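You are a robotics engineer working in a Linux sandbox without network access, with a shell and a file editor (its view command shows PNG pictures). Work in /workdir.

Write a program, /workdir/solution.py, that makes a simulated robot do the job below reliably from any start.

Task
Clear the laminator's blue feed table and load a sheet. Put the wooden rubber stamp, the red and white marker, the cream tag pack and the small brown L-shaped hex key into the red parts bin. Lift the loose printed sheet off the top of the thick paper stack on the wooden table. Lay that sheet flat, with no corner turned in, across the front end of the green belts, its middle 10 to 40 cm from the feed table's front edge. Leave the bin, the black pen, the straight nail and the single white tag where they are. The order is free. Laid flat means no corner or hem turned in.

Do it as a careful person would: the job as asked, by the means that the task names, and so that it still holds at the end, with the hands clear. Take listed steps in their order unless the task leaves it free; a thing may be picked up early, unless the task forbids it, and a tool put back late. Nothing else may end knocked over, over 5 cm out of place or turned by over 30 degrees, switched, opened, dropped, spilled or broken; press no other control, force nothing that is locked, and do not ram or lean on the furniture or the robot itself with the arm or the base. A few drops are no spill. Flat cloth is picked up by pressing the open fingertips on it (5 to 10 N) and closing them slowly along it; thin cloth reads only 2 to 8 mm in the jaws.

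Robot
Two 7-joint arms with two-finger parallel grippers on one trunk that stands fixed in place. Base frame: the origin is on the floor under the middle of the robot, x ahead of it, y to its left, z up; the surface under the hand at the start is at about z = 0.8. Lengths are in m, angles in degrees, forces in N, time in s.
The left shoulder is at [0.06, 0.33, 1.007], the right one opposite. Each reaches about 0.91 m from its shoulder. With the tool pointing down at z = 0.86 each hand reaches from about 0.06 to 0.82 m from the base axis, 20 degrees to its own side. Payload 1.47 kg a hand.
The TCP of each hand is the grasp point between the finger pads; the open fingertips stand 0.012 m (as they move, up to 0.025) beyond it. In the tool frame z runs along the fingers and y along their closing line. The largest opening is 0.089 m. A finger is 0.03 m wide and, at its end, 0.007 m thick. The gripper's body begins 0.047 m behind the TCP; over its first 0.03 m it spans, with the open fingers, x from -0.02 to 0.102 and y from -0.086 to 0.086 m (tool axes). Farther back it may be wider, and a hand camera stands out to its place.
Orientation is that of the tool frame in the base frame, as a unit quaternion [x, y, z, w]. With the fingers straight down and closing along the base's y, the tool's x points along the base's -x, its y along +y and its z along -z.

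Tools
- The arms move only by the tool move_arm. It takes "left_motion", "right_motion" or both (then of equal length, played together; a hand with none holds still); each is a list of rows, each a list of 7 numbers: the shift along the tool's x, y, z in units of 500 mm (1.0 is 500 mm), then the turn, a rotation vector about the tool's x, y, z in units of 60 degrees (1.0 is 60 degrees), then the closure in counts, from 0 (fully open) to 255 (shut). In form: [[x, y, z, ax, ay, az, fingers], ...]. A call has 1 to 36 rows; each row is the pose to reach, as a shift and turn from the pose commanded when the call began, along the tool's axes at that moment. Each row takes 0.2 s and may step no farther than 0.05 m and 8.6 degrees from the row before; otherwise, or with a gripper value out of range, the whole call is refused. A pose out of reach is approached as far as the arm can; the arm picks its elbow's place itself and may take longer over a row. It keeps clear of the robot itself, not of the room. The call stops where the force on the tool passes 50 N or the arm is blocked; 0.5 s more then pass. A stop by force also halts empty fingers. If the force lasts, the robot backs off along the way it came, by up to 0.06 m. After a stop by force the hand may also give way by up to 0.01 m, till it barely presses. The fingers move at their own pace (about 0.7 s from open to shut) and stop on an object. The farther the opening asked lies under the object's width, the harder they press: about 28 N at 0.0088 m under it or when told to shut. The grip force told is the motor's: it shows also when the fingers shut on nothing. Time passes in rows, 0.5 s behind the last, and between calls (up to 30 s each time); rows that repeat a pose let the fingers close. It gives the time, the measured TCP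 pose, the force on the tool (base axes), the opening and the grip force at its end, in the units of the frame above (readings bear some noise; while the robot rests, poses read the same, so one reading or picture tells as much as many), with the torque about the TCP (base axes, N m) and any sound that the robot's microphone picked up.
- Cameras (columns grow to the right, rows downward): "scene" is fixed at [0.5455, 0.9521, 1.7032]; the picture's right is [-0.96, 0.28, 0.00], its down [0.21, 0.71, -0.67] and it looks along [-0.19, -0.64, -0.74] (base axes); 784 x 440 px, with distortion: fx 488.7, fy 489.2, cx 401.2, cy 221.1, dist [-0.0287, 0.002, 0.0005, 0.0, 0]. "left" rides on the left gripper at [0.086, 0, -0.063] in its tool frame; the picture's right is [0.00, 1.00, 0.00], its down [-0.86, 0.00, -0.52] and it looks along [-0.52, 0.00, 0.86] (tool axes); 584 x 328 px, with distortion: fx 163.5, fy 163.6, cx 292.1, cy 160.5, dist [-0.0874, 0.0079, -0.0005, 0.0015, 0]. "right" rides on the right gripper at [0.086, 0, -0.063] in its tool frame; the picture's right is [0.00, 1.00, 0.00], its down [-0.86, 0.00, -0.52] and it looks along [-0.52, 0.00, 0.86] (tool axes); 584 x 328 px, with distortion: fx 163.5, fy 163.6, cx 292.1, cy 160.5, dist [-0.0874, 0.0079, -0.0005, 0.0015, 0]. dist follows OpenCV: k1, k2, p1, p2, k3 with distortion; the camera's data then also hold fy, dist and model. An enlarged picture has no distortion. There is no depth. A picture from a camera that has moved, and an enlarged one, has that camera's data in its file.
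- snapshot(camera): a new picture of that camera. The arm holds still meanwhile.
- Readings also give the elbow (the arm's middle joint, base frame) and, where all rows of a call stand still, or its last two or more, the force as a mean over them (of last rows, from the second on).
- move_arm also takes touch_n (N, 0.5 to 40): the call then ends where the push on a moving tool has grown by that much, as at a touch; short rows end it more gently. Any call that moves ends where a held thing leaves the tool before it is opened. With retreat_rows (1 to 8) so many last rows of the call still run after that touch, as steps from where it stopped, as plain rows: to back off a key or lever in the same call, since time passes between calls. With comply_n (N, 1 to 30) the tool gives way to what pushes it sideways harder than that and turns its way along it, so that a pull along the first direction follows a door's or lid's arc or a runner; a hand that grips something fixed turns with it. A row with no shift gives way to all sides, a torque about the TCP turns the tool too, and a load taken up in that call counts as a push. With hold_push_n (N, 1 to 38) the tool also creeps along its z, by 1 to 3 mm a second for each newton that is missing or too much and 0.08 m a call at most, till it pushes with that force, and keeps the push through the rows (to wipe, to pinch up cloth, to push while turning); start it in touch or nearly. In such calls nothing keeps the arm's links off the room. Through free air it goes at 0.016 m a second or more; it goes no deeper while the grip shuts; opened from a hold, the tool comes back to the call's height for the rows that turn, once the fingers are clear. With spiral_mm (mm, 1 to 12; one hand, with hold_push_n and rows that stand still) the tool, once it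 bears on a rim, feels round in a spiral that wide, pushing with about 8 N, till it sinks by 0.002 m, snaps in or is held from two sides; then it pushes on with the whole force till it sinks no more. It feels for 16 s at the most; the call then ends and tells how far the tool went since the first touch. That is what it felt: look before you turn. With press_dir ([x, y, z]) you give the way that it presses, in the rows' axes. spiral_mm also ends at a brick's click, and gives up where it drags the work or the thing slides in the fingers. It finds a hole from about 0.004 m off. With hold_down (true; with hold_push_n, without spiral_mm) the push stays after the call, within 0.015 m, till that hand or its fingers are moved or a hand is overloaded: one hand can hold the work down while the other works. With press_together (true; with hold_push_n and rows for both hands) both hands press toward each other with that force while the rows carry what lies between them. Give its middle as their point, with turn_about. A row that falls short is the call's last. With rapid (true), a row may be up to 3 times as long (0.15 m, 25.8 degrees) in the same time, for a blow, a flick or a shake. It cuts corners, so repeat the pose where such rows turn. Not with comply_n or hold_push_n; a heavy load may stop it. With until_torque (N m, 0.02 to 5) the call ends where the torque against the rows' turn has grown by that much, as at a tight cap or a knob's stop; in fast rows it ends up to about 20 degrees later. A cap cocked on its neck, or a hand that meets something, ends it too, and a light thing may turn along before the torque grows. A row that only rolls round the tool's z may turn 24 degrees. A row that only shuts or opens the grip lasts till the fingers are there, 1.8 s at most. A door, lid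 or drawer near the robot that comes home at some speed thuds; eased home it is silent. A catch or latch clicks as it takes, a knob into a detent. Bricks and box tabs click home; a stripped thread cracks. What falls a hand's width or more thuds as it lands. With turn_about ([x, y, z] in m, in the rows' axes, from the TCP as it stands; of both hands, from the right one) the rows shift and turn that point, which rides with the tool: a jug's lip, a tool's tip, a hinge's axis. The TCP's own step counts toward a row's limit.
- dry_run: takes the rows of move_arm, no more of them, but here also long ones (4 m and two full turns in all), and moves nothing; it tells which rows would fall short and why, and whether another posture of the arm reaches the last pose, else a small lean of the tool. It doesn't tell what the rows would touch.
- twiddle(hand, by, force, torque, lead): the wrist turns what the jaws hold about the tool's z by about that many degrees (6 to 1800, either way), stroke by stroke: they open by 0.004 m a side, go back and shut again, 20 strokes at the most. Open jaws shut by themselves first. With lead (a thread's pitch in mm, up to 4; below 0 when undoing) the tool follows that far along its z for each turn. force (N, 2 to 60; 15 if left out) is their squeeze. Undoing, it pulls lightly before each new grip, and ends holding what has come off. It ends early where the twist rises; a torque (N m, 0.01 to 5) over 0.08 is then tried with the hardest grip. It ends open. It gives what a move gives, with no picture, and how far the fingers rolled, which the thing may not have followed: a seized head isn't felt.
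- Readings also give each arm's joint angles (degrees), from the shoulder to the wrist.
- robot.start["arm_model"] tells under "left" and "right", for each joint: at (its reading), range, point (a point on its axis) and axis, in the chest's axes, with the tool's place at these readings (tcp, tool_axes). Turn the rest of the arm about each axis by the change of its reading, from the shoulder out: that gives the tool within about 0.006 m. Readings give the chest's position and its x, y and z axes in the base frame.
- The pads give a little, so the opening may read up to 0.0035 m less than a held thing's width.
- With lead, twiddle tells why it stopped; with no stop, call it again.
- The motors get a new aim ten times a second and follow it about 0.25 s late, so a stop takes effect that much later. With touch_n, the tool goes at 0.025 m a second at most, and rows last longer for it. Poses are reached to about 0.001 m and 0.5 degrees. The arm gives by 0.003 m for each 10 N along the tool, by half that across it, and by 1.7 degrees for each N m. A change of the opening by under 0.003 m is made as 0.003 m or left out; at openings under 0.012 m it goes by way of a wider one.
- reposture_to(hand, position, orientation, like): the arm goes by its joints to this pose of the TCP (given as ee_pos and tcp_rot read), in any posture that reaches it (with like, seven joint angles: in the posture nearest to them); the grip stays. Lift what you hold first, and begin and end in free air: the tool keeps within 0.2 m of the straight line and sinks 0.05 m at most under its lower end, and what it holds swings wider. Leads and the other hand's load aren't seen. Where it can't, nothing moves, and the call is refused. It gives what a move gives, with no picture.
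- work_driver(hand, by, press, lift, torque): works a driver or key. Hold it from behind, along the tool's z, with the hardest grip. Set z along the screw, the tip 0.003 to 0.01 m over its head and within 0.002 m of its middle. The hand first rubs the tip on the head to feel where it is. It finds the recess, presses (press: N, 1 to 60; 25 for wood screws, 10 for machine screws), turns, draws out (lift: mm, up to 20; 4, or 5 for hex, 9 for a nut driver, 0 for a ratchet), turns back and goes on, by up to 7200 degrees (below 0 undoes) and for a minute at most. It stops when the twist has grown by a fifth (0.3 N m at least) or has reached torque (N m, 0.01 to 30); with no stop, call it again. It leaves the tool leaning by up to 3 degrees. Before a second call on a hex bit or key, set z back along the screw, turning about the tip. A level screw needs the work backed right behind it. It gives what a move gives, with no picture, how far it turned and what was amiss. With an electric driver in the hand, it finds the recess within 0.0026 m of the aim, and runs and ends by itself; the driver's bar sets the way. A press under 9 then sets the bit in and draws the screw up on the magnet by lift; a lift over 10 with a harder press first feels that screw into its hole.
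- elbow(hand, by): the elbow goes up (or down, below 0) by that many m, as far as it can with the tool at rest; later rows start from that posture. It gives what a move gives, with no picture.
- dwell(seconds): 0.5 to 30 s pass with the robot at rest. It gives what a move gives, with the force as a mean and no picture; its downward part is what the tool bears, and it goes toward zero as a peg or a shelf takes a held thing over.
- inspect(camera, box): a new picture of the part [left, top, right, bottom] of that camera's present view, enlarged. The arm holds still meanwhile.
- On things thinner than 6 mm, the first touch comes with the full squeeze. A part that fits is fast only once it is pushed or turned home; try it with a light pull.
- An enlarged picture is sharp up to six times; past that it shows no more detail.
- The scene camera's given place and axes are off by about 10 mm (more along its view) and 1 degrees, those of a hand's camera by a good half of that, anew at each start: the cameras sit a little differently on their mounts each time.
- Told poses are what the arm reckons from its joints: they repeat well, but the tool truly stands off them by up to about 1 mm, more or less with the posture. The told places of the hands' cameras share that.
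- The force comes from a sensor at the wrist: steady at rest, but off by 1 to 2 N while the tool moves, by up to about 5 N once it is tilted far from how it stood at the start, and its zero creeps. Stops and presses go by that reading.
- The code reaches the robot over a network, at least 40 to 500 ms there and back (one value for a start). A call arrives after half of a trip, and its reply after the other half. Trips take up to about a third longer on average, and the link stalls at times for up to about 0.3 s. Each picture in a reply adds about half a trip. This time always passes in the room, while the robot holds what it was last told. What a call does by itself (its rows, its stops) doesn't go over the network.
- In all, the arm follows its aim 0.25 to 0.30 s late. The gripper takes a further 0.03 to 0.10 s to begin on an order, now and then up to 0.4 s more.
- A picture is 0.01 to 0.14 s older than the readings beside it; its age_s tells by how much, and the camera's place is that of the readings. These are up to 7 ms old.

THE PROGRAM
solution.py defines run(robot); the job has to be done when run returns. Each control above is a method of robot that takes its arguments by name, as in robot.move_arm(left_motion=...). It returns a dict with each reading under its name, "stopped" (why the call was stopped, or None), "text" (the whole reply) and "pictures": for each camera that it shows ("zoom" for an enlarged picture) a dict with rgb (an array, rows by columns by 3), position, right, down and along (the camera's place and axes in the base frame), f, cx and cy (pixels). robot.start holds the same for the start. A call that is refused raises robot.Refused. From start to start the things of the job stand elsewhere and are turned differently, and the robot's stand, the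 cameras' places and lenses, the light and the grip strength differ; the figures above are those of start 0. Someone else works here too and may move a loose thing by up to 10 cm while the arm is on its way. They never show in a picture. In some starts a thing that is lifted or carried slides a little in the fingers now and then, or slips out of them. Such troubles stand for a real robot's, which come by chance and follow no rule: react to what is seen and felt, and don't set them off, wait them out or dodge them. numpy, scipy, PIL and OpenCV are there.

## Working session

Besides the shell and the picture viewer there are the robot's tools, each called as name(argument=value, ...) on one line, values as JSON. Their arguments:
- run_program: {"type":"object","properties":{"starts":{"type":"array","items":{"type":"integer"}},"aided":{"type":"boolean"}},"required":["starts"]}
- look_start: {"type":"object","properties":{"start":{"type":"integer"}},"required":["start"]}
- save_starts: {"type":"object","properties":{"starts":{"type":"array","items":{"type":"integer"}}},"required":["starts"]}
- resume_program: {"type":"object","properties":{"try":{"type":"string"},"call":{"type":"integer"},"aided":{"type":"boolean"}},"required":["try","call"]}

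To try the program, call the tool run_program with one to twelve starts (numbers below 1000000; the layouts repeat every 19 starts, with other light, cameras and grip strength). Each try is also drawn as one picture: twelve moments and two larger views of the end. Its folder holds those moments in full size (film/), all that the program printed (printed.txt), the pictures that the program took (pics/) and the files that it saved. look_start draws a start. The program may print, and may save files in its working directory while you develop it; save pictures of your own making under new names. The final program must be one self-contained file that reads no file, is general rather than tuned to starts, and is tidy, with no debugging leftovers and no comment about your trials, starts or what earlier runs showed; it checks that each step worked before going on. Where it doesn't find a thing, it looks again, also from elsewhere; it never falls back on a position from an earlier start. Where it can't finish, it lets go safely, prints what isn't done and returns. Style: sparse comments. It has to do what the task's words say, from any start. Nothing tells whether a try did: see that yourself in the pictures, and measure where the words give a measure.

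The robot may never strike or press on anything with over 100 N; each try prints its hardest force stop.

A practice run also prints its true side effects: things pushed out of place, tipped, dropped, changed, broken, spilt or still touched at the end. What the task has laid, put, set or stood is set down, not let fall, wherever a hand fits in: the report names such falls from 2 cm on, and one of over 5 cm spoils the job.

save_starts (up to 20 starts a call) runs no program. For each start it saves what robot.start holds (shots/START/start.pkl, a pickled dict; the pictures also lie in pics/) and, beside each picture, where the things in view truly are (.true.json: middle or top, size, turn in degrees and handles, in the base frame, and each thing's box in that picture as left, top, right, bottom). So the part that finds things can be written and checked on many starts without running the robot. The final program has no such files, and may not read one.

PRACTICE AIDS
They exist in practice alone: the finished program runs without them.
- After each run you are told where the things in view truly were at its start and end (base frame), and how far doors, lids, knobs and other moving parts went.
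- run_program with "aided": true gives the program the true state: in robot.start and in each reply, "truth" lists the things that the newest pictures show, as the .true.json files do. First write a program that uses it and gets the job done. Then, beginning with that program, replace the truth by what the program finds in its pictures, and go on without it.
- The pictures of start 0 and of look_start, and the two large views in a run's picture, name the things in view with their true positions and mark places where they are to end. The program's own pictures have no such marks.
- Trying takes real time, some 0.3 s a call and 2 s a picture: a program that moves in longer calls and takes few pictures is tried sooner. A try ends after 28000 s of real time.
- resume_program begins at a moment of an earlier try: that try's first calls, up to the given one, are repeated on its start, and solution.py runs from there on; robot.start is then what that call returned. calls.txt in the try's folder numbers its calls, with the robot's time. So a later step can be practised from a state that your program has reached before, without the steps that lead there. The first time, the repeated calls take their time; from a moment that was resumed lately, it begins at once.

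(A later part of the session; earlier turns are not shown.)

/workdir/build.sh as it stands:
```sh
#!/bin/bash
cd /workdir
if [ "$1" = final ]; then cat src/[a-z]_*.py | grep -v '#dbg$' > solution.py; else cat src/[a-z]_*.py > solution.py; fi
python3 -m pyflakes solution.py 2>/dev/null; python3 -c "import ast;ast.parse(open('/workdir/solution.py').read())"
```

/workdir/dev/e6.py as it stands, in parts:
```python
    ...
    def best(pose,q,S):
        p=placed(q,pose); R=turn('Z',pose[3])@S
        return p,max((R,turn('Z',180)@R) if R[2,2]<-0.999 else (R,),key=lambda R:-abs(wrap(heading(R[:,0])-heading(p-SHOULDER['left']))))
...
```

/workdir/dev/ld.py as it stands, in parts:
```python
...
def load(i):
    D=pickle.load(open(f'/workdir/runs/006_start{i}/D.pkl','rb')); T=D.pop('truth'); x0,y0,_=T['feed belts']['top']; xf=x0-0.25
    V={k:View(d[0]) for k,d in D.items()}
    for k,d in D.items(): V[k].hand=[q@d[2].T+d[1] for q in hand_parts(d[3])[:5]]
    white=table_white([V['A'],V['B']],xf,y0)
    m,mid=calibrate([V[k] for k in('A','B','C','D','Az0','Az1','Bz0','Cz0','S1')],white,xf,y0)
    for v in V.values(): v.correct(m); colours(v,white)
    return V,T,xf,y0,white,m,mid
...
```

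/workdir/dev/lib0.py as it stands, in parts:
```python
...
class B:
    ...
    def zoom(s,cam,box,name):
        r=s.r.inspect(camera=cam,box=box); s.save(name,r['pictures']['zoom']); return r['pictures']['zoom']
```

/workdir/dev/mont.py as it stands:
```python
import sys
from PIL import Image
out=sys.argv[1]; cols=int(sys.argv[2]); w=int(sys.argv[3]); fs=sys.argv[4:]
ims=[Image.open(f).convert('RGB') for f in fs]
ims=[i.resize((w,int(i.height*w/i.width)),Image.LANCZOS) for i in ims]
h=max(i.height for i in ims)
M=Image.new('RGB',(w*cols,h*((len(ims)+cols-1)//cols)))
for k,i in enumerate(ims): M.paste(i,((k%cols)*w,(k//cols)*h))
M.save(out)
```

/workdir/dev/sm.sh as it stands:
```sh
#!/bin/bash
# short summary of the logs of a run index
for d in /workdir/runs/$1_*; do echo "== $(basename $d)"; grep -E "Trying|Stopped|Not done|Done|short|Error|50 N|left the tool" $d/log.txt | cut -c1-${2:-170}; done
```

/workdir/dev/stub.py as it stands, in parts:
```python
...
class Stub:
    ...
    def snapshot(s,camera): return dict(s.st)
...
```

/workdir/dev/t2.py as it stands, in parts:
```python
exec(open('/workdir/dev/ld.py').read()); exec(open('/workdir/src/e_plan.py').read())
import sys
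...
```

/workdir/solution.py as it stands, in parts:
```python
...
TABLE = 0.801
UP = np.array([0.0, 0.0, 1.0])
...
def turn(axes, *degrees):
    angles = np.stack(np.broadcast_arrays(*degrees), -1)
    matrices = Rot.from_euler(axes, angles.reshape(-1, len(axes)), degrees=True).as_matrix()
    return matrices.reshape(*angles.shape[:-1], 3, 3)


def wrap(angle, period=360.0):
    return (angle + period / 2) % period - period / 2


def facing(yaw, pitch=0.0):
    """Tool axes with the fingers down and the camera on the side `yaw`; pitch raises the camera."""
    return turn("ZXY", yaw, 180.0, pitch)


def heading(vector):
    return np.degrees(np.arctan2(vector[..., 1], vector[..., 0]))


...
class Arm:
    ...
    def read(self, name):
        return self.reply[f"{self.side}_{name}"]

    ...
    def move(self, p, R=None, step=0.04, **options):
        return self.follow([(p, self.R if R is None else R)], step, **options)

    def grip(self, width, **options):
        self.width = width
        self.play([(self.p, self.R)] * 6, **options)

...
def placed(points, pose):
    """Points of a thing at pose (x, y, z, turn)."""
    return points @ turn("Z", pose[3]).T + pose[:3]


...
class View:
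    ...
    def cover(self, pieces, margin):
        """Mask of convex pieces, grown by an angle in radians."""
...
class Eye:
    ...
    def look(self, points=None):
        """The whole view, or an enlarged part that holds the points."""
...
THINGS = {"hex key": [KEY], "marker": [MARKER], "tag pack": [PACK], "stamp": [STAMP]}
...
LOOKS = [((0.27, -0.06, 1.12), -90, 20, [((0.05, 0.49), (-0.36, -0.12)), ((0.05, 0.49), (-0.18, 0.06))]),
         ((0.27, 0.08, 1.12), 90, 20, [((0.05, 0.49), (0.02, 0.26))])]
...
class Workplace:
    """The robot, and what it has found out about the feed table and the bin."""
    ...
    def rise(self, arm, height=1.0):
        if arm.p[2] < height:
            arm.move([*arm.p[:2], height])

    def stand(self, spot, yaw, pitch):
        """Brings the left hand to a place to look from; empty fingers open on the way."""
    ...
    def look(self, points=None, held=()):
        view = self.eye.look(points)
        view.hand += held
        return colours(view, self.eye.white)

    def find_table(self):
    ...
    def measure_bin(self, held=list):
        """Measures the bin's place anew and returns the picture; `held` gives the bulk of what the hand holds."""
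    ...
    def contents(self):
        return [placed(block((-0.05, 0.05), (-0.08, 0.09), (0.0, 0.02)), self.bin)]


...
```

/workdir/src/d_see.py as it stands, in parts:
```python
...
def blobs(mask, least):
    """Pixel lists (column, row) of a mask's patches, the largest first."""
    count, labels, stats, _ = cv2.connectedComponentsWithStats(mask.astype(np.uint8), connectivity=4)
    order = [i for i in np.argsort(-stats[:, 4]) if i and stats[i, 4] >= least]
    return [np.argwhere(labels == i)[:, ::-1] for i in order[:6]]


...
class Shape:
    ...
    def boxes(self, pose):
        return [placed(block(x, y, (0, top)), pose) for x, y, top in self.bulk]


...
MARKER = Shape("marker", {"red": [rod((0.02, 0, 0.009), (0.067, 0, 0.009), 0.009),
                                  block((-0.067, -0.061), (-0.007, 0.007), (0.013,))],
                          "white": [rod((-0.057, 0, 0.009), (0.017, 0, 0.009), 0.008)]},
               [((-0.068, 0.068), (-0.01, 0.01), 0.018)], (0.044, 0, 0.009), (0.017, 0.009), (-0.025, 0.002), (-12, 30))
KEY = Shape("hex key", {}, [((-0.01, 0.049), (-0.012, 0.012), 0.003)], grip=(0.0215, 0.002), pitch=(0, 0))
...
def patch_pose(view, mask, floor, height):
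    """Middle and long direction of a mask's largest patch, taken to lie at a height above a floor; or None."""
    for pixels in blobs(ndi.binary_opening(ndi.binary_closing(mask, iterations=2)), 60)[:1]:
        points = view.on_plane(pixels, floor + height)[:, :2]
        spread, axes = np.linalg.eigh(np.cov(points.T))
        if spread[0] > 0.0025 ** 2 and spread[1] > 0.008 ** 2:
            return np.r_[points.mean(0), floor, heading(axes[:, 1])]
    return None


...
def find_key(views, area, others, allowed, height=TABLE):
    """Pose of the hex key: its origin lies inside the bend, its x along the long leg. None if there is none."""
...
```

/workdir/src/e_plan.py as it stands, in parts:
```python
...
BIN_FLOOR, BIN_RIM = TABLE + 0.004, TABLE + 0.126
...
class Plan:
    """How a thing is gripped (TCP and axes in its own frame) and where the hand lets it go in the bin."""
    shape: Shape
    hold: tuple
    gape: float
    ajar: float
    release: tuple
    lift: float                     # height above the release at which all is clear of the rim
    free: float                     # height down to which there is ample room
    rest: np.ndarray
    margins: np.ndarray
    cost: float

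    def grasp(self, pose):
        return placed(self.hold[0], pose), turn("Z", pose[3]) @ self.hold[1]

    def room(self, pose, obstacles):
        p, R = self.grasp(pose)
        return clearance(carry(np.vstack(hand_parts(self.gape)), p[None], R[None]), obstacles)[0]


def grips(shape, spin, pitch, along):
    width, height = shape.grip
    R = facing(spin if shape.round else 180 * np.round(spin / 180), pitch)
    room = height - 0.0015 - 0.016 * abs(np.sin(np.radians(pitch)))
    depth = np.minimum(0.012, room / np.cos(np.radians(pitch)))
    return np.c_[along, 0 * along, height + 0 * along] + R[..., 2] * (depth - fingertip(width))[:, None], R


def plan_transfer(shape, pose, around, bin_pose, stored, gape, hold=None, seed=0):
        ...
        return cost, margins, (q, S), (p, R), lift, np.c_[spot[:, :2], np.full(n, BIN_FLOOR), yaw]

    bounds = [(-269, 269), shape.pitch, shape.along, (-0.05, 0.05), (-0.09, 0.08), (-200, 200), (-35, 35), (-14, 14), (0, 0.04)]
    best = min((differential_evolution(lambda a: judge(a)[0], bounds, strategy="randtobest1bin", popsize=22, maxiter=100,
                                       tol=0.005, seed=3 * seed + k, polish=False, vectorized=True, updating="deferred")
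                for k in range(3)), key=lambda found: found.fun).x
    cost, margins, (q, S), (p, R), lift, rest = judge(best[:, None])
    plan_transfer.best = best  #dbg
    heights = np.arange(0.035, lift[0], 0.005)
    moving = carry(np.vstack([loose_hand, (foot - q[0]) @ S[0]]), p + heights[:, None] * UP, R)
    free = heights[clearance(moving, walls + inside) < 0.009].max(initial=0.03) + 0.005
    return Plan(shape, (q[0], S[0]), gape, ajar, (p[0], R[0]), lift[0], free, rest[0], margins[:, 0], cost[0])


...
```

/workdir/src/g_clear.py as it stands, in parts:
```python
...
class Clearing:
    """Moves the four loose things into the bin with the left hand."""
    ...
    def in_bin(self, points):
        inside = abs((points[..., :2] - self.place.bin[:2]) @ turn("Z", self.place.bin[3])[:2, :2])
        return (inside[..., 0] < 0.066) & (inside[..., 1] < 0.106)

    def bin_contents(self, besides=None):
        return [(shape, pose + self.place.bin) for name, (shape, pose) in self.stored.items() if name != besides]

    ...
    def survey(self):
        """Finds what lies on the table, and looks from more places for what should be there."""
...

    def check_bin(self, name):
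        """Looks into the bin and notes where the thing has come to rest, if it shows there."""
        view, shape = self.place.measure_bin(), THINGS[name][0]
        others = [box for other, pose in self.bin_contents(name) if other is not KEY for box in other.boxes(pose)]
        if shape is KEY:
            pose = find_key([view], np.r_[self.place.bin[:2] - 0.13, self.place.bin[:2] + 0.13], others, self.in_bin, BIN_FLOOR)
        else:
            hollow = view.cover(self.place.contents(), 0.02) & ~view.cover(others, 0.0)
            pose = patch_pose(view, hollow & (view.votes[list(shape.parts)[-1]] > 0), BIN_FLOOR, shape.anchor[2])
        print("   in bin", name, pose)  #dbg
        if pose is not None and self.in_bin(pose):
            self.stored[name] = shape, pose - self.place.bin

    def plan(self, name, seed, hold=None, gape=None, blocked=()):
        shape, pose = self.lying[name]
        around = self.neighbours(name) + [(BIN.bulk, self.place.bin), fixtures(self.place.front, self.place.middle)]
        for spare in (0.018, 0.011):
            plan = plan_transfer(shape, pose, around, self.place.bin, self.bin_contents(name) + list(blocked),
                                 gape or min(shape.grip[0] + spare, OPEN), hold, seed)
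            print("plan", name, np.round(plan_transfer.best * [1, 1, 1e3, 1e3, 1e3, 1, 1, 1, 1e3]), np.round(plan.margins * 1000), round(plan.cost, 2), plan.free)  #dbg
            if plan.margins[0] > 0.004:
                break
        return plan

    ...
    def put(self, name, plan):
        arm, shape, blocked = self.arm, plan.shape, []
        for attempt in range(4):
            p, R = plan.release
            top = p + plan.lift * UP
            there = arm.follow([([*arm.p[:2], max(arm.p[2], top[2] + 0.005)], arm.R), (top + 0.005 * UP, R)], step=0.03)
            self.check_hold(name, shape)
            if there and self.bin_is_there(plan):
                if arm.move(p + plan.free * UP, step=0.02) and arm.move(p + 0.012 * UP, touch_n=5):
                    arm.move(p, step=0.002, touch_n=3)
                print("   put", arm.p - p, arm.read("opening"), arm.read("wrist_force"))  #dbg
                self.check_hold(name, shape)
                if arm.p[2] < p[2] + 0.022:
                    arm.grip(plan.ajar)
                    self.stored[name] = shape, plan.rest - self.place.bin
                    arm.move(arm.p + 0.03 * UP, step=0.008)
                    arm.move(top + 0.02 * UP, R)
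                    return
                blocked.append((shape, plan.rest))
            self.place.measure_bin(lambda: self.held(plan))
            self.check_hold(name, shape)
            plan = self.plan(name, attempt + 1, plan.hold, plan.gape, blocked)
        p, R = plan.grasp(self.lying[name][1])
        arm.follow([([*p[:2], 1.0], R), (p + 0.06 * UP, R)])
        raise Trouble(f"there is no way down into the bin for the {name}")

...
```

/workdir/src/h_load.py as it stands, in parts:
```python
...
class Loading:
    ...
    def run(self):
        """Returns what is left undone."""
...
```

run_program(starts=[19,22,25,26,32,29])

```text
start 19: the program ran to its end; ended at 324 s after 153 calls; force stops 0; side effects: none; picture: runs/013_start19/film.png
truly, at the start (base frame, m): rubber stamp middle [0.51, -0.108, 0.84], turned -102.0 degrees; parts bin middle [0.73, 0.11, 0.864], turned 0.0 degrees; hex key middle [0.545, 0.225, 0.803], turned 74.0 degrees; outsize tag pack middle [0.335, -0.037, 0.819], turned -83.0 degrees; marker pen middle [0.44, -0.02, 0.809], turned 0.0 degrees; printed sheet middle [0.395, 0.711, 1.048], its own corners [[0.2, 0.905, 1.048], [0.291, 0.457, 1.048], [0.59, 0.518, 1.048], [0.499, 0.966, 1.048]], 100% lying open; feed belts top [0.44, 0.115, 0.802], turned -90.0 degrees; front belt roller middle [0.254, 0.116, 0.774], turned to 0.0 degrees (shut 0.0, open 360.0)
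truly, at the end (base frame, m): rubber stamp middle [0.754, 0.159, 0.845], turned -69.0 degrees; parts bin middle [0.73, 0.11, 0.864], turned 0.0 degrees; outsize tag pack middle [0.723, 0.096, 0.836], turned 1.0 degrees; marker pen middle [0.745, 0.12, 0.817], turned 122.0 degrees; printed sheet middle [0.44, 0.113, 0.802], its own corners [[0.293, 0.345, 0.802], [0.282, -0.112, 0.802], [0.587, -0.119, 0.802], [0.598, 0.338, 0.802]], 100% lying open; feed belts top [0.44, 0.115, 0.802], turned -90.0 degrees; front belt roller middle [0.254, 0.116, 0.774], turned to 0.0 degrees (shut 0.0, open 360.0)
truly, parts that move: front belt roller turns from 0 (shut) to 360 (open) degrees: 0 at the start, 0 to 0 on the way, 0 at the end; side guide slides from 0 (shut) to 30 (open) mm: 0 at the start, 0 to 0 on the way, 0 at the end; guide clamp screw turns from 0 (shut) to 180 (open) degrees: 0 at the start, 0 to 0 on the way, 0 at the end; knee stop slides from 0 (shut) to 8 (open) mm: 0 at the start, 0 to 0 on the way, 0 at the end; conveyor belts slides from 0 (shut) to 500000 (open) mm: 0 at the start, 0 to 0 on the way, 0 at the end

start 22: the program ran to its end; ended at 277 s after 135 calls; force stops 0; side effects: none; picture: runs/013_start22/film.png
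truly, at the start (base frame, m): rubber stamp middle [0.53, 0.07, 0.84], turned -90.0 degrees; parts bin middle [0.73, 0.11, 0.864], turned 0.0 degrees; hex key middle [0.432, 0.107, 0.803], turned -90.0 degrees; outsize tag pack middle [0.32, 0.17, 0.819], turned -90.0 degrees; marker pen middle [0.44, -0.02, 0.809], turned 0.0 degrees; printed sheet middle [0.395, 0.711, 1.048], its own corners [[0.2, 0.905, 1.048], [0.291, 0.457, 1.048], [0.59, 0.518, 1.048], [0.499, 0.966, 1.048]], 100% lying open; feed belts top [0.44, 0.115, 0.802], turned -90.0 degrees; guide clamp screw middle [0.5, 0.488, 0.859], turned to 0.0 degrees (shut 0.0, open 180.0); printed sheet bundle middle [0.394, 0.741, 1.032], turned -79.0 degrees; front belt roller middle [0.254, 0.116, 0.774], turned to 0.0 degrees (shut 0.0, open 360.0)
truly, at the end (base frame, m): rubber stamp middle [0.758, 0.161, 0.846], turned -60.0 degrees; parts bin middle [0.73, 0.11, 0.864], turned 0.0 degrees; outsize tag pack middle [0.725, 0.097, 0.836], turned 180.0 degrees; marker pen middle [0.735, 0.116, 0.815], turned 121.0 degrees; printed sheet middle [0.433, 0.114, 0.802], its own corners [[0.278, 0.34, 0.802], [0.284, -0.116, 0.802], [0.589, -0.113, 0.802], [0.583, 0.344, 0.802]], 100% lying open; feed belts top [0.44, 0.115, 0.802], turned -90.0 degrees; front belt roller middle [0.254, 0.116, 0.774], turned to 0.0 degrees (shut 0.0, open 360.0)
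truly, parts that move: guide clamp screw turns from 0 (shut) to 180 (open) degrees: 0 at the start, 0 to 0 on the way, 0 at the end; front belt roller turns from 0 (shut) to 360 (open) degrees: 0 at the start, 0 to 0 on the way, 0 at the end; side guide slides from 0 (shut) to 30 (open) mm: 0 at the start, 0 to 0 on the way, 0 at the end; conveyor belts slides from 0 (shut) to 500000 (open) mm: 0 at the start, 0 to 0.2 on the way, 0.2 at the end

start 25: the program ran to its end; ended at 282 s after 134 calls; force stops 0; side effects: none; picture: runs/013_start25/film.png
truly, at the start (base frame, m): rubber stamp middle [0.53, 0.12, 0.84], turned -90.0 degrees; parts bin middle [0.73, 0.16, 0.864], turned 0.0 degrees; hex key middle [0.432, 0.158, 0.803], turned -90.0 degrees; outsize tag pack middle [0.32, 0.22, 0.819], turned -90.0 degrees; marker pen middle [0.44, 0.03, 0.809], turned 0.0 degrees; printed sheet middle [0.395, 0.761, 1.048], its own corners [[0.2, 0.955, 1.048], [0.291, 0.507, 1.048], [0.59, 0.568, 1.048], [0.499, 1.016, 1.048]], 100% lying open; feed belts top [0.44, 0.165, 0.802], turned -90.0 degrees; front belt roller middle [0.254, 0.166, 0.774], turned to 0.0 degrees (shut 0.0, open 360.0)
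truly, at the end (base frame, m): rubber stamp middle [0.709, 0.151, 0.844], turned -61.0 degrees; parts bin middle [0.73, 0.16, 0.864], turned 0.0 degrees; hex key middle [0.745, 0.18, 0.807], turned -24.0 degrees; outsize tag pack middle [0.736, 0.09, 0.83], turned 3.0 degrees; marker pen middle [0.729, 0.172, 0.814], turned -59.0 degrees; printed sheet middle [0.433, 0.163, 0.802], its own corners [[0.278, 0.39, 0.802], [0.283, -0.067, 0.802], [0.588, -0.063, 0.802], [0.583, 0.394, 0.802]], 100% lying open; feed belts top [0.44, 0.165, 0.802], turned -90.0 degrees; front belt roller middle [0.254, 0.166, 0.774], turned to 0.0 degrees (shut 0.0, open 360.0)
truly, parts that move: front belt roller turns from 0 (shut) to 360 (open) degrees: 0 at the start, 0 to 0 on the way, 0 at the end; side guide slides from 0 (shut) to 30 (open) mm: 0 at the start, 0 to 0 on the way, 0 at the end; guide clamp screw turns from 0 (shut) to 180 (open) degrees: 0 at the start, 0 to 0 on the way, 0 at the end; knee stop slides from 0 (shut) to 8 (open) mm: 0 at the start, 0 to 0 on the way, 0 at the end; conveyor belts slides from 0 (shut) to 500000 (open) mm: 0 at the start, 0 to 0 on the way, -0 at the end

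start 26: the program ran to its end; ended at 319 s after 167 calls; force stops 0; side effects: none; picture: runs/013_start26/film.png
truly, at the start (base frame, m): rubber stamp middle [0.545, 0.161, 0.84], turned 123.0 degrees; parts bin middle [0.73, 0.11, 0.864], turned 0.0 degrees; hex key middle [0.362, 0.023, 0.803], turned 131.0 degrees; outsize tag pack middle [0.433, 0.321, 0.819], turned 9.0 degrees; marker pen middle [0.447, 0.18, 0.809], turned 3.0 degrees; printed sheet middle [0.395, 0.711, 1.048], its own corners [[0.2, 0.905, 1.048], [0.291, 0.457, 1.048], [0.59, 0.518, 1.048], [0.499, 0.966, 1.048]], 100% lying open; feed belts top [0.44, 0.115, 0.802], turned -90.0 degrees; guide clamp screw middle [0.5, 0.488, 0.859], turned to 0.0 degrees (shut 0.0, open 180.0); front belt roller middle [0.254, 0.116, 0.774], turned to 0.0 degrees (shut 0.0, open 360.0); printed sheet bundle middle [0.394, 0.741, 1.032], turned -79.0 degrees; blank tag middle [0.487, 0.411, 0.8], its own corners [[0.434, 0.421, 0.8], [0.443, 0.38, 0.8], [0.539, 0.401, 0.8], [0.53, 0.442, 0.8]], 100% lying open
truly, at the end (base frame, m): rubber stamp middle [0.711, 0.086, 0.852], turned -179.0 degrees; parts bin middle [0.73, 0.11, 0.864], turned 0.0 degrees; outsize tag pack middle [0.724, 0.046, 0.832], turned 0.0 degrees; marker pen middle [0.738, 0.119, 0.817], turned -62.0 degrees; printed sheet middle [0.446, 0.112, 0.802], its own corners [[0.306, 0.348, 0.802], [0.282, -0.108, 0.802], [0.587, -0.124, 0.802], [0.61, 0.333, 0.802]], 100% lying open; feed belts top [0.44, 0.115, 0.802], turned -90.0 degrees; front belt roller middle [0.254, 0.116, 0.774], turned to 0.0 degrees (shut 0.0, open 360.0)
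truly, parts that move: guide clamp screw turns from 0 (shut) to 180 (open) degrees: 0 at the start, 0 to 0 on the way, 0 at the end; front belt roller turns from 0 (shut) to 360 (open) degrees: 0 at the start, 0 to 0 on the way, 0 at the end; side guide slides from 0 (shut) to 30 (open) mm: 0 at the start, 0 to 0 on the way, 0 at the end; knee stop slides from 0 (shut) to 8 (open) mm: 0 at the start, 0 to 0 on the way, 0 at the end; conveyor belts slides from 0 (shut) to 500000 (open) mm: 0 at the start, 0 to 0.1 on the way, 0.1 at the end

start 32: the program ran to its end; ended at 269 s after 145 calls; force stops 0; side effects: rubber stamp was let fall 2 cm into its place; picture: runs/013_start32/film.png
truly, at the start (base frame, m): rubber stamp middle [0.522, 0.218, 0.84], turned 151.0 degrees; parts bin middle [0.78, 0.06, 0.864], turned 0.0 degrees; hex key middle [0.363, 0.067, 0.803], turned -172.0 degrees; outsize tag pack middle [0.493, 0.125, 0.819], turned -165.0 degrees; marker pen middle [0.555, -0.089, 0.809], turned -27.0 degrees; printed sheet middle [0.445, 0.661, 1.048], its own corners [[0.25, 0.855, 1.048], [0.341, 0.407, 1.048], [0.64, 0.468, 1.048], [0.549, 0.916, 1.048]], 100% lying open; feed belts top [0.49, 0.065, 0.802], turned -90.0 degrees; front belt roller middle [0.304, 0.066, 0.774], turned to 0.0 degrees (shut 0.0, open 360.0)
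truly, at the end (base frame, m): rubber stamp middle [0.744, -0.002, 0.844], turned 101.0 degrees; parts bin middle [0.78, 0.06, 0.864], turned 0.0 degrees; outsize tag pack middle [0.786, 0.068, 0.837], turned 132.0 degrees; marker pen middle [0.804, 0.045, 0.814], turned -79.0 degrees; printed sheet middle [0.425, 0.064, 0.802], its own corners [[0.276, 0.295, 0.802], [0.268, -0.162, 0.802], [0.573, -0.167, 0.802], [0.581, 0.29, 0.802]], 100% lying open; feed belts top [0.49, 0.065, 0.802], turned -90.0 degrees; front belt roller middle [0.304, 0.066, 0.774], turned to 0.0 degrees (shut 0.0, open 360.0)
truly, parts that move: front belt roller turns from 0 (shut) to 360 (open) degrees: 0 at the start, 0 to 0 on the way, 0 at the end; side guide slides from 0 (shut) to 30 (open) mm: 0 at the start, 0 to 0 on the way, 0 at the end; guide clamp screw turns from 0 (shut) to 180 (open) degrees: 0 at the start, 0 to 0 on the way, 0 at the end; conveyor belts slides from 0 (shut) to 500000 (open) mm: 0 at the start, 0 to 0 on the way, 0 at the end

start 29: the program ran to its end; ended at 300 s after 151 calls; force stops 0; side effects: none; picture: runs/013_start29/film.png
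truly, at the start (base frame, m): rubber stamp middle [0.53, 0.12, 0.84], turned -90.0 degrees; parts bin middle [0.73, 0.16, 0.864], turned 0.0 degrees; hex key middle [0.432, 0.157, 0.803], turned -90.0 degrees; outsize tag pack middle [0.32, 0.22, 0.819], turned -90.0 degrees; marker pen middle [0.44, 0.03, 0.809], turned 0.0 degrees; printed sheet middle [0.395, 0.761, 1.048], its own corners [[0.2, 0.955, 1.048], [0.291, 0.507, 1.048], [0.59, 0.568, 1.048], [0.499, 1.016, 1.048]], 100% lying open; feed belts top [0.44, 0.165, 0.802], turned -90.0 degrees; guide clamp screw middle [0.5, 0.538, 0.859], turned to 0.0 degrees (shut 0.0, open 180.0); blank tag middle [0.487, 0.461, 0.8], its own corners [[0.434, 0.471, 0.8], [0.443, 0.43, 0.8], [0.539, 0.451, 0.8], [0.53, 0.492, 0.8]], 100% lying open
truly, at the end (base frame, m): rubber stamp middle [0.757, 0.211, 0.846], turned -61.0 degrees; parts bin middle [0.73, 0.16, 0.864], turned 0.0 degrees; hex key middle [0.743, 0.18, 0.807], turned -28.0 degrees; outsize tag pack middle [0.728, 0.068, 0.825], turned -180.0 degrees; marker pen middle [0.731, 0.165, 0.813], turned -62.0 degrees; printed sheet middle [0.435, 0.163, 0.802], its own corners [[0.282, 0.392, 0.802], [0.283, -0.065, 0.802], [0.588, -0.065, 0.802], [0.587, 0.392, 0.802]], 100% lying open; feed belts top [0.44, 0.165, 0.802], turned -90.0 degrees; front belt roller middle [0.254, 0.166, 0.774], turned to 0.0 degrees (shut 0.0, open 360.0)
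truly, parts that move: guide clamp screw turns from 0 (shut) to 180 (open) degrees: 0 at the start, 0 to 0 on the way, 0 at the end; front belt roller turns from 0 (shut) to 360 (open) degrees: 0 at the start, 0 to 0 on the way, 0 at the end; side guide slides from 0 (shut) to 30 (open) mm: 0 at the start, 0 to 0 on the way, 0 at the end; conveyor belts slides from 0 (shut) to 500000 (open) mm: 0 at the start, 0 to 0 on the way, 0 at the end
```

```bash
cd /workdir; dev/sm.sh 013; grep -hE "in bin|  put|^plan|^laid|^edge" runs/013_start{19,26,32}/log.txt | cut -c1-130; python3 dev/mont.py m.png 3 520 $(for s in 19 22 25 26 32 29; do ls runs/013_start$s/film/* | tail -n 1; done); ls runs/013_start19/film | tail -n 4
```

```text
== 013_start19
   stop left stopped in row 8 (left hand): the held thing left the tool; the commanded pose is now the  [0.5503, 0.0352, 0.9811] [-0.2, -0.3, -0.5] 0.0
Trying again: the marker slipped out.
Done.
== 013_start22
Done.
== 013_start25
Done.
== 013_start26
   stop left stopped in row 6 (left hand): the held thing left the tool; the commanded pose is now the  [0.5073, 0.225, 1.01] [-0.2, 0.7, -0.3] 0.0
Trying again: the tag pack slipped out.
   stop left stopped in row 4 (left hand): the held thing left the tool; the commanded pose is now the  [0.5193, 0.2716, 0.9463] [0.3, 0.5, -0.1] 0.0
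Trying again: the tag pack slipped out.
Done.
== 013_start29
Trying again: the marker was missed.
Done.
== 013_start32
Done.
plan hex key [-73.   0.   0.   8.  16. -61.  -7.   3.   1.] [39.  8. 26. 15.] 0.24 0.06499999999999999
   put [0. 0. 0.] 0.0216 [0.0, 0.0, 0.1]
   in bin hex key [  0.7378   0.1273   0.805  -60.3084]
plan marker [103.   9.  -2.   5.  14. 118.  -0.  -1.   1.] [26.  9. 21. 12.] 0.26 0.05499999999999999
   in bin marker None
plan marker [-168.   13.   -5.    4.    5.  116.    0.    1.    1.] [37.  8. 25. 19.] 0.24 0.05999999999999999
   put [ 0.0007 -0.0005  0.0052] 0.0169 [0.3, -0.3, 0.4]
   in bin marker [  0.7458   0.0958   0.805  115.8449]
plan tag pack [ 39.  12.  24.  -0. -10.   0.  -2.   1.  17.] [47. 11. 22. 16.] 1.04 0.034999999999999996
   put [0. 0. 0.] 0.0392 [-0.2, 0.0, 0.6]
   in bin tag pack [  0.7012   0.0933   0.805  157.1921]
plan stamp [-74.  23.   0.  24.  47. 116.  -0.  -1.   3.] [50. 11. 16. 21.] 0.38 0.034999999999999996
   put [0. 0. 0.] 0.031 [-0.1, -0.2, -0.3]
   in bin stamp [ 0.7541  0.1582  0.805  97.6628]
edge [  0.4414   0.4878   1.0464 101.4337]
laid (array([  0.4417,   0.1133,   0.801 , -91.532 ]), 38865.0) 0.8426381631723869
plan hex key [191.   0.   0.   9.  22.  66.   0.  -8.   1.] [39.  7. 27. 19.] 0.26 0.06999999999999999
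   put [0. 0. 0.] 0.0216 [0.3, -0.2, -0.1]
   in bin hex key [ 0.7395  0.1347  0.805  67.9767]
plan marker [ 57.  11.  -0.   6.   7. -63.  -0.   0.   0.] [27.  8. 22. 15.] 0.23 0.06499999999999999
   put [-0.0004  0.0006  0.0045] 0.0168 [0.6, 0.1, 0.1]
   in bin marker [  0.7289   0.1363   0.805  116.0708]
plan tag pack [174.  30.  28.   4. -66. 180. -19.   0.   1.] [ 1.  5. 21. 12.] 3.52 0.034999999999999996
plan tag pack [  93.   28.   28.    3.  -65. -183.  -17.    3.    3.] [-0.  6. 20. 13.] 4.05 0.034999999999999996
   in bin tag pack None
plan tag pack [ 99.  16. -22.   1. -66. 179.   2.   3.  12.] [21.  5. 20. 17.] 0.8 0.04
   in bin tag pack None
plan tag pack [161.  16. -24.  -0. -64. 180.   1.   4.  11.] [18.  4. 22. 17.] 0.91 0.034999999999999996
   put [0.0009 0.0004 0.0065] 0.0393 [0.1, 0.3, 0.1]
   in bin tag pack [  0.7151   0.0479   0.805  177.7781]
plan stamp [ -0.  12.   0. -10. -27.  -2.  -2.   1.  17.] [48. 21. 27. 25.] 0.93 0.034999999999999996
   put [0. 0. 0.] 0.0312 [-0.1, 0.9, 1.5]
   in bin stamp [  0.7113   0.087    0.805  167.7898]
edge [  0.4425   0.4878   1.046  101.4158]
laid (array([  0.4502,   0.1121,   0.801 , -92.8461]), 41040.0) 0.8581106511102747
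plan hex key [-158.    0.    0.   33.   20.  126.   20.  -13.    0.] [34.  4. 20.  8.] 1.24 0.034999999999999996
   put [0. 0. 0.] 0.0216 [-0.1, 0.1, -0.2]
   in bin hex key [  0.8229   0.0818   0.805  120.0717]
plan marker [-51.  25.   2.  24. -17. -79.  -2.  14.   3.] [34.  5. 22. 10.] 0.68 0.045
   put [0. 0. 0.] 0.0168 [-0.2, -0.4, -0.4]
   in bin marker [  0.7946   0.0636   0.805  102.1143]
plan tag pack [-121.   27.  -19.    5.    5.  130.    0.    0.   21.] [26.  6. 18.  8.] 1.53 0.034999999999999996
   put [0. 0. 0.] 0.0381 [-0.2, -0.5, -1.3]
   in bin tag pack [  0.8134   0.0506   0.805  116.102 ]
plan stamp [ 73.  23.   0. -16. -25. -76.  -2.  -1.   9.] [50.  8. 29. 14.] 0.45 0.034999999999999996
   put [0.0002 0.001  0.0363] 0.0312 [-0.4, -0.4, 0.4]
plan stamp [148.  -2.   0. -27.  40. -73.   4.  -2.  10.] [50.  4. 17. 19.] 1.15 0.034999999999999996
   put [ 0.     -0.0004  0.0361] 0.0312 [-0.1, -0.4, 0.9]
plan stamp [180.   0.   0. -36. -62. -75.  -2.  -1.  22.] [50.  2.  8. 16.] 2.45 0.06499999999999999
   put [0. 0. 0.] 0.0312 [0.3, -0.4, -0.5]
   in bin stamp [  0.7434   0.0025   0.805  109.7163]
edge [  0.4921   0.4374   1.0449 101.5319]
laid (array([  0.427 ,   0.0628,   0.801 , -90.702 ]), 38705.0) 0.8440737106095301
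08_194s.png
09_233s.png
10_278s.png
11_324s.png
```

View /workdir/m.png

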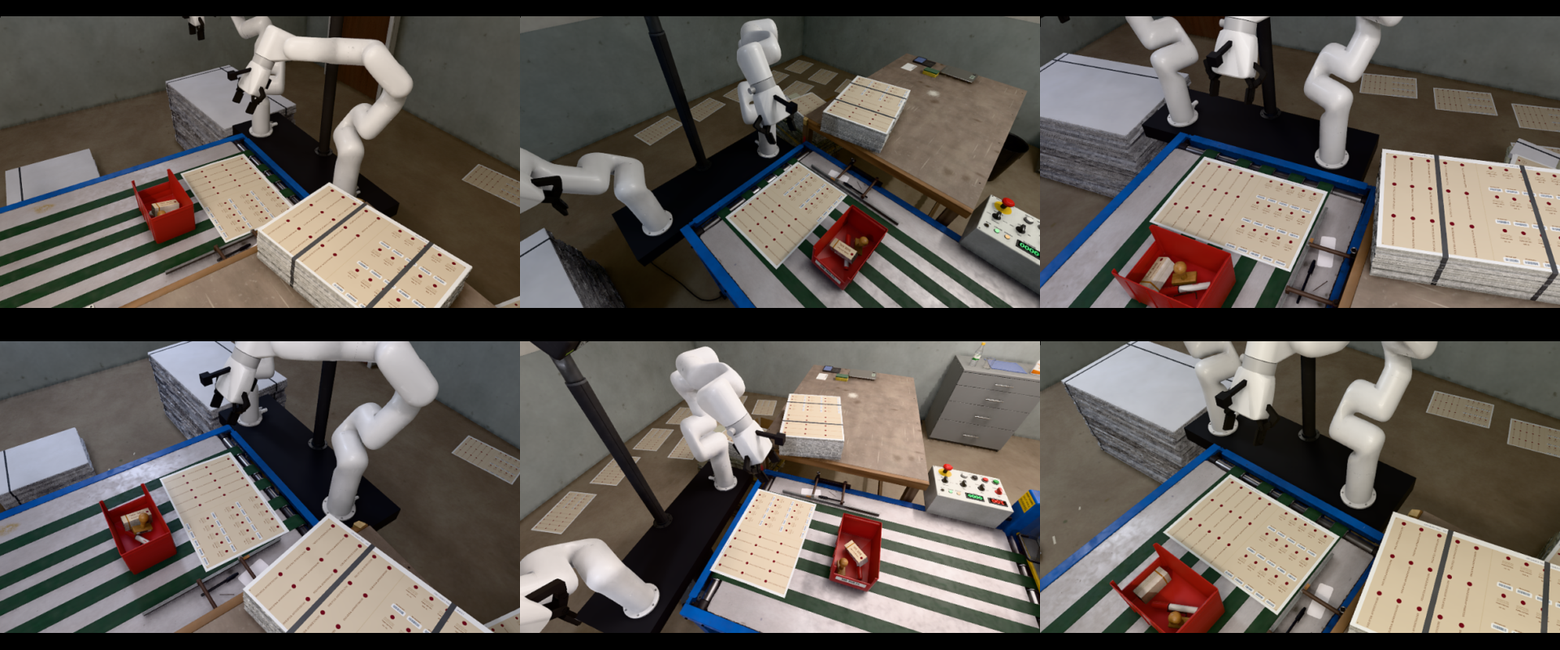

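```bash
cd /workdir && grep -B9 -A6 "marker was missed" runs/013_start29/log.txt | cut -c1-220; grep -n inspect runs/013_start32/calls.txt | tr '\n' ' '; ls runs/013_start32/pics/*zoom.png | wc -l; python3 - <<'EOF'
import json,glob,subprocess
fs=[]
for s in (19,32):
    for f in sorted(glob.glob(f'/workdir/runs/013_start{s}/pics/*zoom.json')):
        c=json.load(open(f))
        if c['position'][0]>0.66 and c['position'][2]>1.1: fs.append(f[:-4]+'png')
print(len(fs)); subprocess.run(['python3','dev/mont.py','m.png','4','380']+fs[:12])
EOF
```

```text
   stand -90 [84.6, -20.1, -53.4, 107.5, 0.9, 73.8, -58.7] [0.095, 0.4051, 1.2931]
   stand 90 [33.0, -7.8, -8.8, 101.1, -19.5, 94.7, 114.3] [0.074, 0.3299, 1.3042]
   key quality 0.06 -1
survey {'stamp': ('stamp', array([  0.5304,   0.1204,   0.801 , -92.3035])), 'tag pack': ('tag pack', array([  0.3255,   0.2204,   0.801 , -89.7722])), 'marker': ('marker', array([0.4387, 0.0306, 0.801 , 0.    ]))}
plan marker [  7.  10.   0.   5.  10. -62.   0.  -0.   0.] [38.  9. 23. 22.] 0.19 0.06499999999999999
close marker [ 0.3779 -0.4093  0.      0.    ]
   stop left stopped in row 4 (left hand): the force on the tool changed by as much as was asked; the c [0.4363, 0.0292, 0.8332] [0.0, 0.2, 0.5] 0.0353
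   down [ 0.0004 -0.001   0.0034] [0.0, 0.2, 0.5]
   gripped [0.     0.     0.0044] 0.0 [0.2, -0.1, 0.4]
Trying again: the marker was missed.
   stand -10 [37.5, -4.1, -19.5, 120.1, -12.1, 29.6, 16.1] [0.0931, 0.327, 1.3031]
   bin [0.7284 0.1595 0.801  0.4168] 0.779699590350478
   in bin marker None
   stand -90 [54.8, -11.6, -30.4, 106.2, 12.5, 75.9, -67.9] [0.073, 0.3569, 1.3029]
   stand 90 [15.0, -7.4, 7.5, 100.6, -17.4, 94.5, 112.1] [0.0721, 0.32, 1.3041]
   key quality 0.05 -1
18:18 28.0 s inspect 20:20 33.6 s inspect 21:21 33.7 s inspect 23:23 39.2 s inspect 40:40 70.1 s inspect 42:42 73.5 s inspect 43:43 73.6 s inspect 45:45 79.2 s inspect 47:47 86.1 s inspect 63:63 115.0 s inspect 65:65 118.3 s inspect 66:66 118.4 s inspect 68:68 124.0 s inspect 70:70 129.6 s inspect 86:86 157.1 s inspect 88:88 160.5 s inspect 89:89 160.6 s inspect 91:91 166.1 s inspect 93:93 170.6 s inspect 106:106 190.5 s inspect 113:113 199.5 s inspect 123:123 215.6 s inspect 125:125 218.9 s inspect 126:126 219.0 s inspect 128:128 224.6 s inspect 145:145 268.9 s inspect 26
6
```

View /workdir/m.png

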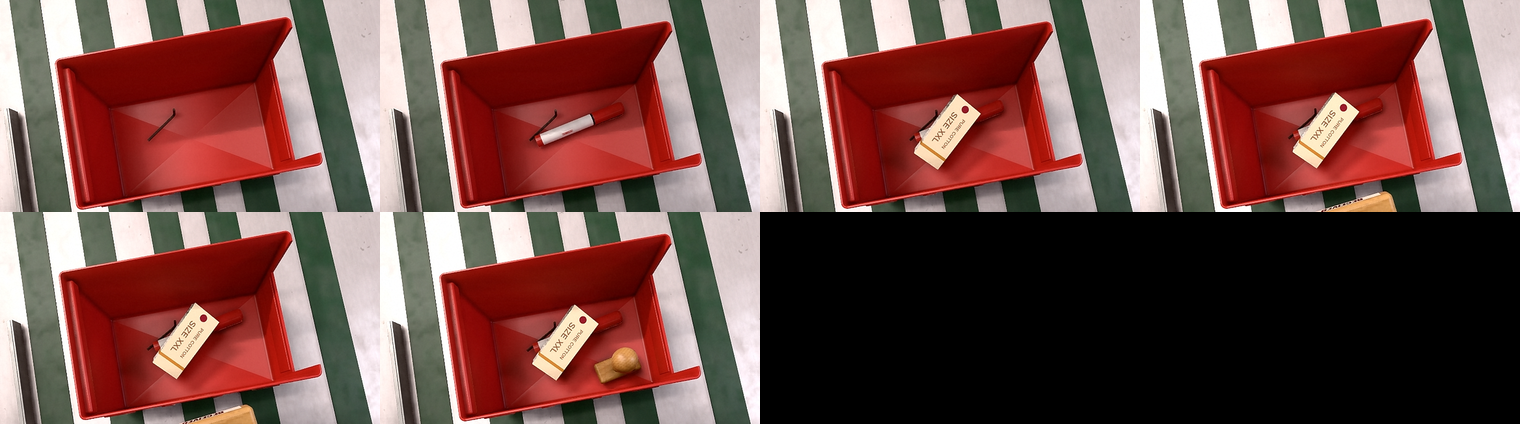

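```bash
cd /workdir && grep -E "^survey|^close|down|gripped" runs/013_start29/log.txt | sed -e "s/array//g; s/'stamp': ('stamp', /S/; s/'tag pack': ('tag pack', /P/; s/'marker': ('marker', /M/;s/'hex key': ('hex key', /K/" | cut -c1-200 | head -n 12;  grep -E "^survey" runs/013_start{19,26}/log.txt | sed -e "s/array//g; s/'stamp': ('stamp', /S/; s/'tag pack': ('tag pack', /P/; s/'marker': ('marker', /M/;s/'hex key': ('hex key', /K/" | cut -c10-220; sed -n '46,56p' runs/013_start29/calls.txt | tr '\n' ';'
```

```text
survey {S([  0.5298,   0.1204,   0.801 , -92.3035])), P([  0.3259,   0.2202,   0.801 , -90.2278])), M([ 0.4386,  0.0312,  0.801 , -0.4276])), K([   0.4407,    0.1707,    0.801 , -122.0869]))}
close hex key [ 1.0561  0.4795  0.     -0.1849]
   down [ 0.0003 -0.     -0.0018] [-0.1, 0.1, 1.0]
   gripped [ 0.0003 -0.     -0.0018] 0.0217 [0.3, 0.2, 6.9]
survey {S([  0.5304,   0.1204,   0.801 , -92.3035])), P([  0.3255,   0.2204,   0.801 , -89.7722])), M([0.4387, 0.0306, 0.801 , 0.    ]))}
close marker [ 0.3779 -0.4093  0.      0.    ]
   down [ 0.0004 -0.001   0.0034] [0.0, 0.2, 0.5]
   gripped [0.     0.     0.0044] 0.0 [0.2, -0.1, 0.4]
survey {S([  0.5297,   0.1202,   0.801 , -92.3035])), P([  0.3259,   0.2206,   0.801 , -90.395 ])), M([ 0.3979, -0.0062,  0.801 , -2.5655]))}
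close marker [ 0.2918 -0.5844  0.      0.4276]
   down [0. 0. 0.] [0.2, 0.2, 0.7]
   gripped [0. 0. 0.] 0.0168 [0.1, -0.1, 0.9]
start19/log.txt:survey {S([  0.5085,  -0.1083,   0.801 , -99.6965])), P([  0.3345,  -0.0356,   0.801 , -80.8861])), M([ 0.4379, -0.0174,  0.801 , -0.8552])), K([ 0.5323,  0.2158,  0.801 , 40.8934]))}
start19/log.txt:survey {S([  0.5086,  -0.1085,   0.801 , -99.6965])), P([  0.3339,  -0.0358,   0.801 , -81.5089])), M([ 0.4377, -0.018 ,  0.801 , -0.4276]))}
start19/log.txt:survey {S([  0.5083,  -0.1085,   0.801 , -97.8483])), P([  0.3346,  -0.0356,   0.801 , -81.1745])), M([ 0.5152,  0.0217,  0.801 , 32.1518]))}
start19/log.txt:survey {S([ 0.5079, -0.1083,  0.801 , 81.2276])), P([  0.3346,  -0.0354,   0.801 , -79.929 ]))}
start19/log.txt:survey {S([ 0.5084, -0.1087,  0.801 , 80.3035]))}
start19/log.txt:survey {}
start26/log.txt:survey {S([  0.5463,   0.1614,   0.801 , -58.1381])), P([   0.4348,    0.3209,    0.801 , -171.7367])), M([0.4469, 0.1816, 0.801 , 2.5655])), K([ 0.361 ,  0.0071,  0.801 , 97.7107]))}
start26/log.txt:survey {S([  0.5466,   0.1623,   0.801 , 123.6965])), P([   0.4349,    0.3214,    0.801 , -171.1139])), M([0.4476, 0.1818, 0.801 , 2.9931]))}
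start26/log.txt:survey {S([  0.5461,   0.1622,   0.801 , -56.3035])), P([   0.4348,    0.3212,    0.801 , -171.7367]))}
start26/log.txt:survey {S([  0.5472,   0.1628,   0.801 , -58.1381])), P([   0.4966,    0.2662,    0.801 , -166.7544]))}
start26/log.txt:survey {S([  0.5464,   0.1628,   0.801 , -58.1381])), P([   0.508 ,    0.2676,    0.801 , -171.1139]))}
start26/log.txt:survey {S([  0.5468,   0.1629,   0.801 , -58.1381]))}
start26/log.txt:survey {}
46 83.5 s inspect;47 89.9 s move_arm;48 90.0 s inspect;49 91.2 s move_arm;50 93.9 s move_arm;51 95.3 s move_arm;52 96.3 s move_arm;53 98.6 s move_arm;54 100.7 s move_arm;55 102.6 s move_arm;56 104.7 s move_arm;
```

```bash
cd /workdir && cp solution.py dev/solution_013.py && python3 - <<'EOF'
def sub(f,a,b,n=1):
    s=open(f).read(); assert a in s,(f,a); open(f,'w').write(s.replace(a,b,n))
sub('src/e_plan.py','    free: float                     # height down to which there is ample room\n','    drop: float                     # height of the release above the floor\n')
s=open('src/e_plan.py').read(); i=s.index('    heights = np.arange(0.035'); j=s.index('    return Plan(')
open('src/e_plan.py','w').write(s[:i]+s[j:].replace('lift[0], free,','lift[0], best[-1],'))
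f='src/g_clear.py'
sub(f,', round(plan.cost, 2), plan.free)',', round(plan.cost, 2))')
sub(f,'''                if arm.move(p + plan.free * UP, step=0.02) and arm.move(p + 0.012 * UP, touch_n=5):
                    arm.move(p, step=0.002, touch_n=3)
''','''                if arm.move(p + 0.012 * UP, touch_n=5):
                    arm.move(p - plan.drop * UP, step=0.002, touch_n=3)
''')
sub(f,'self.stored[name] = shape, plan.rest - self.place.bin','self.stored[name] = shape, plan.rest + [0, 0, max(arm.p[2] - p[2] + plan.drop, 0), 0] - self.place.bin')
s=open(f).read(); i=s.index('    def check_bin('); j=s.index('    def plan(')
open(f,'w').write(s[:i]+'''    def check_bin(self, name):
        """Looks into the bin and notes where the thing has come to rest, if it shows there."""
        place, view = self.place, self.place.measure_bin()
        shape, noted = self.stored.get(name, (THINGS[name][0], np.array([0, 0, BIN_FLOOR - TABLE, 0])))
        noted = noted + place.bin
        others = [box for other, pose in self.bin_contents(name) if other is not KEY for box in other.boxes(pose)]
        if shape is KEY:
            pose = find_key([view], np.r_[place.bin[:2] - 0.13, place.bin[:2] + 0.13], others, self.in_bin, BIN_FLOOR)
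        elif shape is MARKER:
            barrel = view.cover(place.contents(), 0.02) & ~view.cover(others, 0.0) & (view.votes["white"] > 0)
            pose = patch_pose(view, barrel, BIN_FLOOR, 0.009)
            if pose is not None:
                pose[3] = noted[3] + wrap(pose[3] - noted[3], 180)
                pose[:3] = placed(np.array([0.02, 0, 0]), pose)
        else:
            shown = view.cover(place.contents(), 0.08) & (view.votes[next(iter(shape.parts))] > 0)
            pose = patch_pose(view, shown, noted[2], shape.anchor[2])
        print("   in bin", name, pose, noted)  #dbg
        if pose is not None and self.in_bin(pose):
            self.stored[name] = shape, pose - place.bin

'''+s[j:])
sub('src/d_see.py','blobs(ndi.binary_opening(ndi.binary_closing(mask, iterations=2)), 60)','blobs(ndi.binary_opening(ndi.binary_closing(mask, iterations=4)), 60)')
EOF
./build.sh
cat > dev/e8.py <<'EOF'
def run(robot):
    import sys, pickle; sys.stdout = open("log.txt", "w", 1); np.set_printoptions(precision=3, suppress=True, linewidth=200)
    place = Workplace(robot); place.find_table(); c=Clearing(place); c.survey(); arm=place.left
    D=[]
    def truth(r): return {t['name']:t for t in r['truth'] if 'centre' in t}
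    def shots():
        out=[]
        for spot,yaw,pitch,patches in LOOKS:
            place.stand(spot,yaw,pitch)
            for patch in patches:
                v=place.look(place.patch(*patch)); out.append(v.__dict__)
        T=truth(robot.snapshot(camera='left')); D.append((out,T,place.front,place.middle,place.bin))
        pickle.dump(D,open('D.pkl','wb'))
        for n in ('rubber stamp','outsize tag pack'): print(n,{k:v for k,v in T.get(n,{}).items() if k not in('name','box')})
    mode=int(round(place.eye.white[0]*1000))%2
    for name,spot in (('stamp',(0.36,-0.02)),('tag pack',(0.2,0.1))):
        shape,pose=c.lying[name]
        q,S=grips(shape,np.zeros(1),np.zeros(1),np.zeros(1))
        p,R=placed(q[0],pose),turn('Z',pose[3]+(90 if name=='stamp' and MODE(place) else 0))@S[0]
        if abs(wrap(heading(R[:,0])))>100: R=turn('Z',180)@R
        arm.width=0.06; place.rise(arm); arm.move([*p[:2],1.0],R); arm.move(p,touch_n=5); arm.grip(0); arm.move([*p[:2],0.97])
        arm.move([*p[:2],0.97],facing(0)); arm.move([*p[:2],0.93],turn('X',60)@facing(0),step=0.02)
        arm.move([*p[:2],0.85],touch_n=3); arm.grip(0.08); arm.move(arm.p-0.04*arm.R[:,2],step=0.01); arm.move([*p[:2],1.02]); arm.move(arm.p,facing(0))
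    shots()
def MODE(place): return place.middle>0.14
EOF
cat src/[a-y]_*.py dev/e8.py > solution.py; python3 - <<'EOF'
import json
for i in range(19):
    T={t['name']:t for f in ('left','scene','right') for t in json.load(open(f'/workdir/shots/{i}/pics/000_{f}.true.json'))['things']}
    ym=T['feed belts']['top'][1]
    print(i,ym,*[(n[:5],round(T[n]['centre'][0],2),round(T[n]['centre'][1]-ym,2)) for n in('rubber stamp','outsize tag pack','marker pen') if n in T])
EOF
```

```text
0 0.115 ('rubbe', 0.51, -0.22) ('outsi', 0.34, -0.15) ('marke', 0.44, -0.14)
1 0.215 ('rubbe', 0.5, 0.11) ('outsi', 0.32, -0.01) ('marke', 0.47, -0.16)
2 0.115 ('rubbe', 0.51, 0.06) ('outsi', 0.33, -0.0) ('marke', 0.4, -0.16)
3 0.115 ('rubbe', 0.53, -0.04) ('outsi', 0.32, 0.06) ('marke', 0.44, -0.14)
4 0.165 ('rubbe', 0.56, 0.1) ('outsi', 0.52, 0.05) ('marke', 0.4, -0.17)
5 0.165 ('rubbe', 0.5, 0.11) ('outsi', 0.37, 0.21) ('marke', 0.38, -0.15)
6 0.165 ('rubbe', 0.53, -0.05) ('outsi', 0.32, 0.05) ('marke', 0.44, -0.14)
7 0.115 ('rubbe', 0.55, 0.05) ('outsi', 0.43, 0.21) ('marke', 0.45, 0.06)
8 0.115 ('rubbe', 0.53, -0.04) ('outsi', 0.32, 0.06) ('marke', 0.44, -0.14)
9 0.165 ('rubbe', 0.53, -0.05) ('outsi', 0.32, 0.05) ('marke', 0.44, -0.14)
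10 0.165 ('rubbe', 0.53, -0.05) ('outsi', 0.32, 0.05) ('marke', 0.44, -0.14)
11 0.115 ('rubbe', 0.53, -0.04) ('outsi', 0.32, 0.06) ('marke', 0.44, -0.14)
12 0.115 ('rubbe', 0.61, -0.0) ('outsi', 0.43, 0.07) ('marke', 0.53, -0.14)
13 0.065 ('rubbe', 0.52, 0.15) ('outsi', 0.49, 0.06) ('marke', 0.56, -0.15)
14 0.165 ('rubbe', 0.49, -0.01) ('outsi', 0.39, 0.05) ('marke', 0.55, -0.14)
15 0.115 ('rubbe', 0.53, -0.04) ('outsi', 0.32, 0.06) ('marke', 0.44, -0.14)
16 0.165 ('rubbe', 0.53, -0.05) ('outsi', 0.32, 0.05) ('marke', 0.44, -0.14)
17 0.115 ('rubbe', 0.42, 0.07) ('outsi', 0.47, 0.16) ('marke', 0.35, -0.17)
18 0.115 ('rubbe', 0.53, -0.04) ('outsi', 0.32, 0.06) ('marke', 0.44, -0.14)
```

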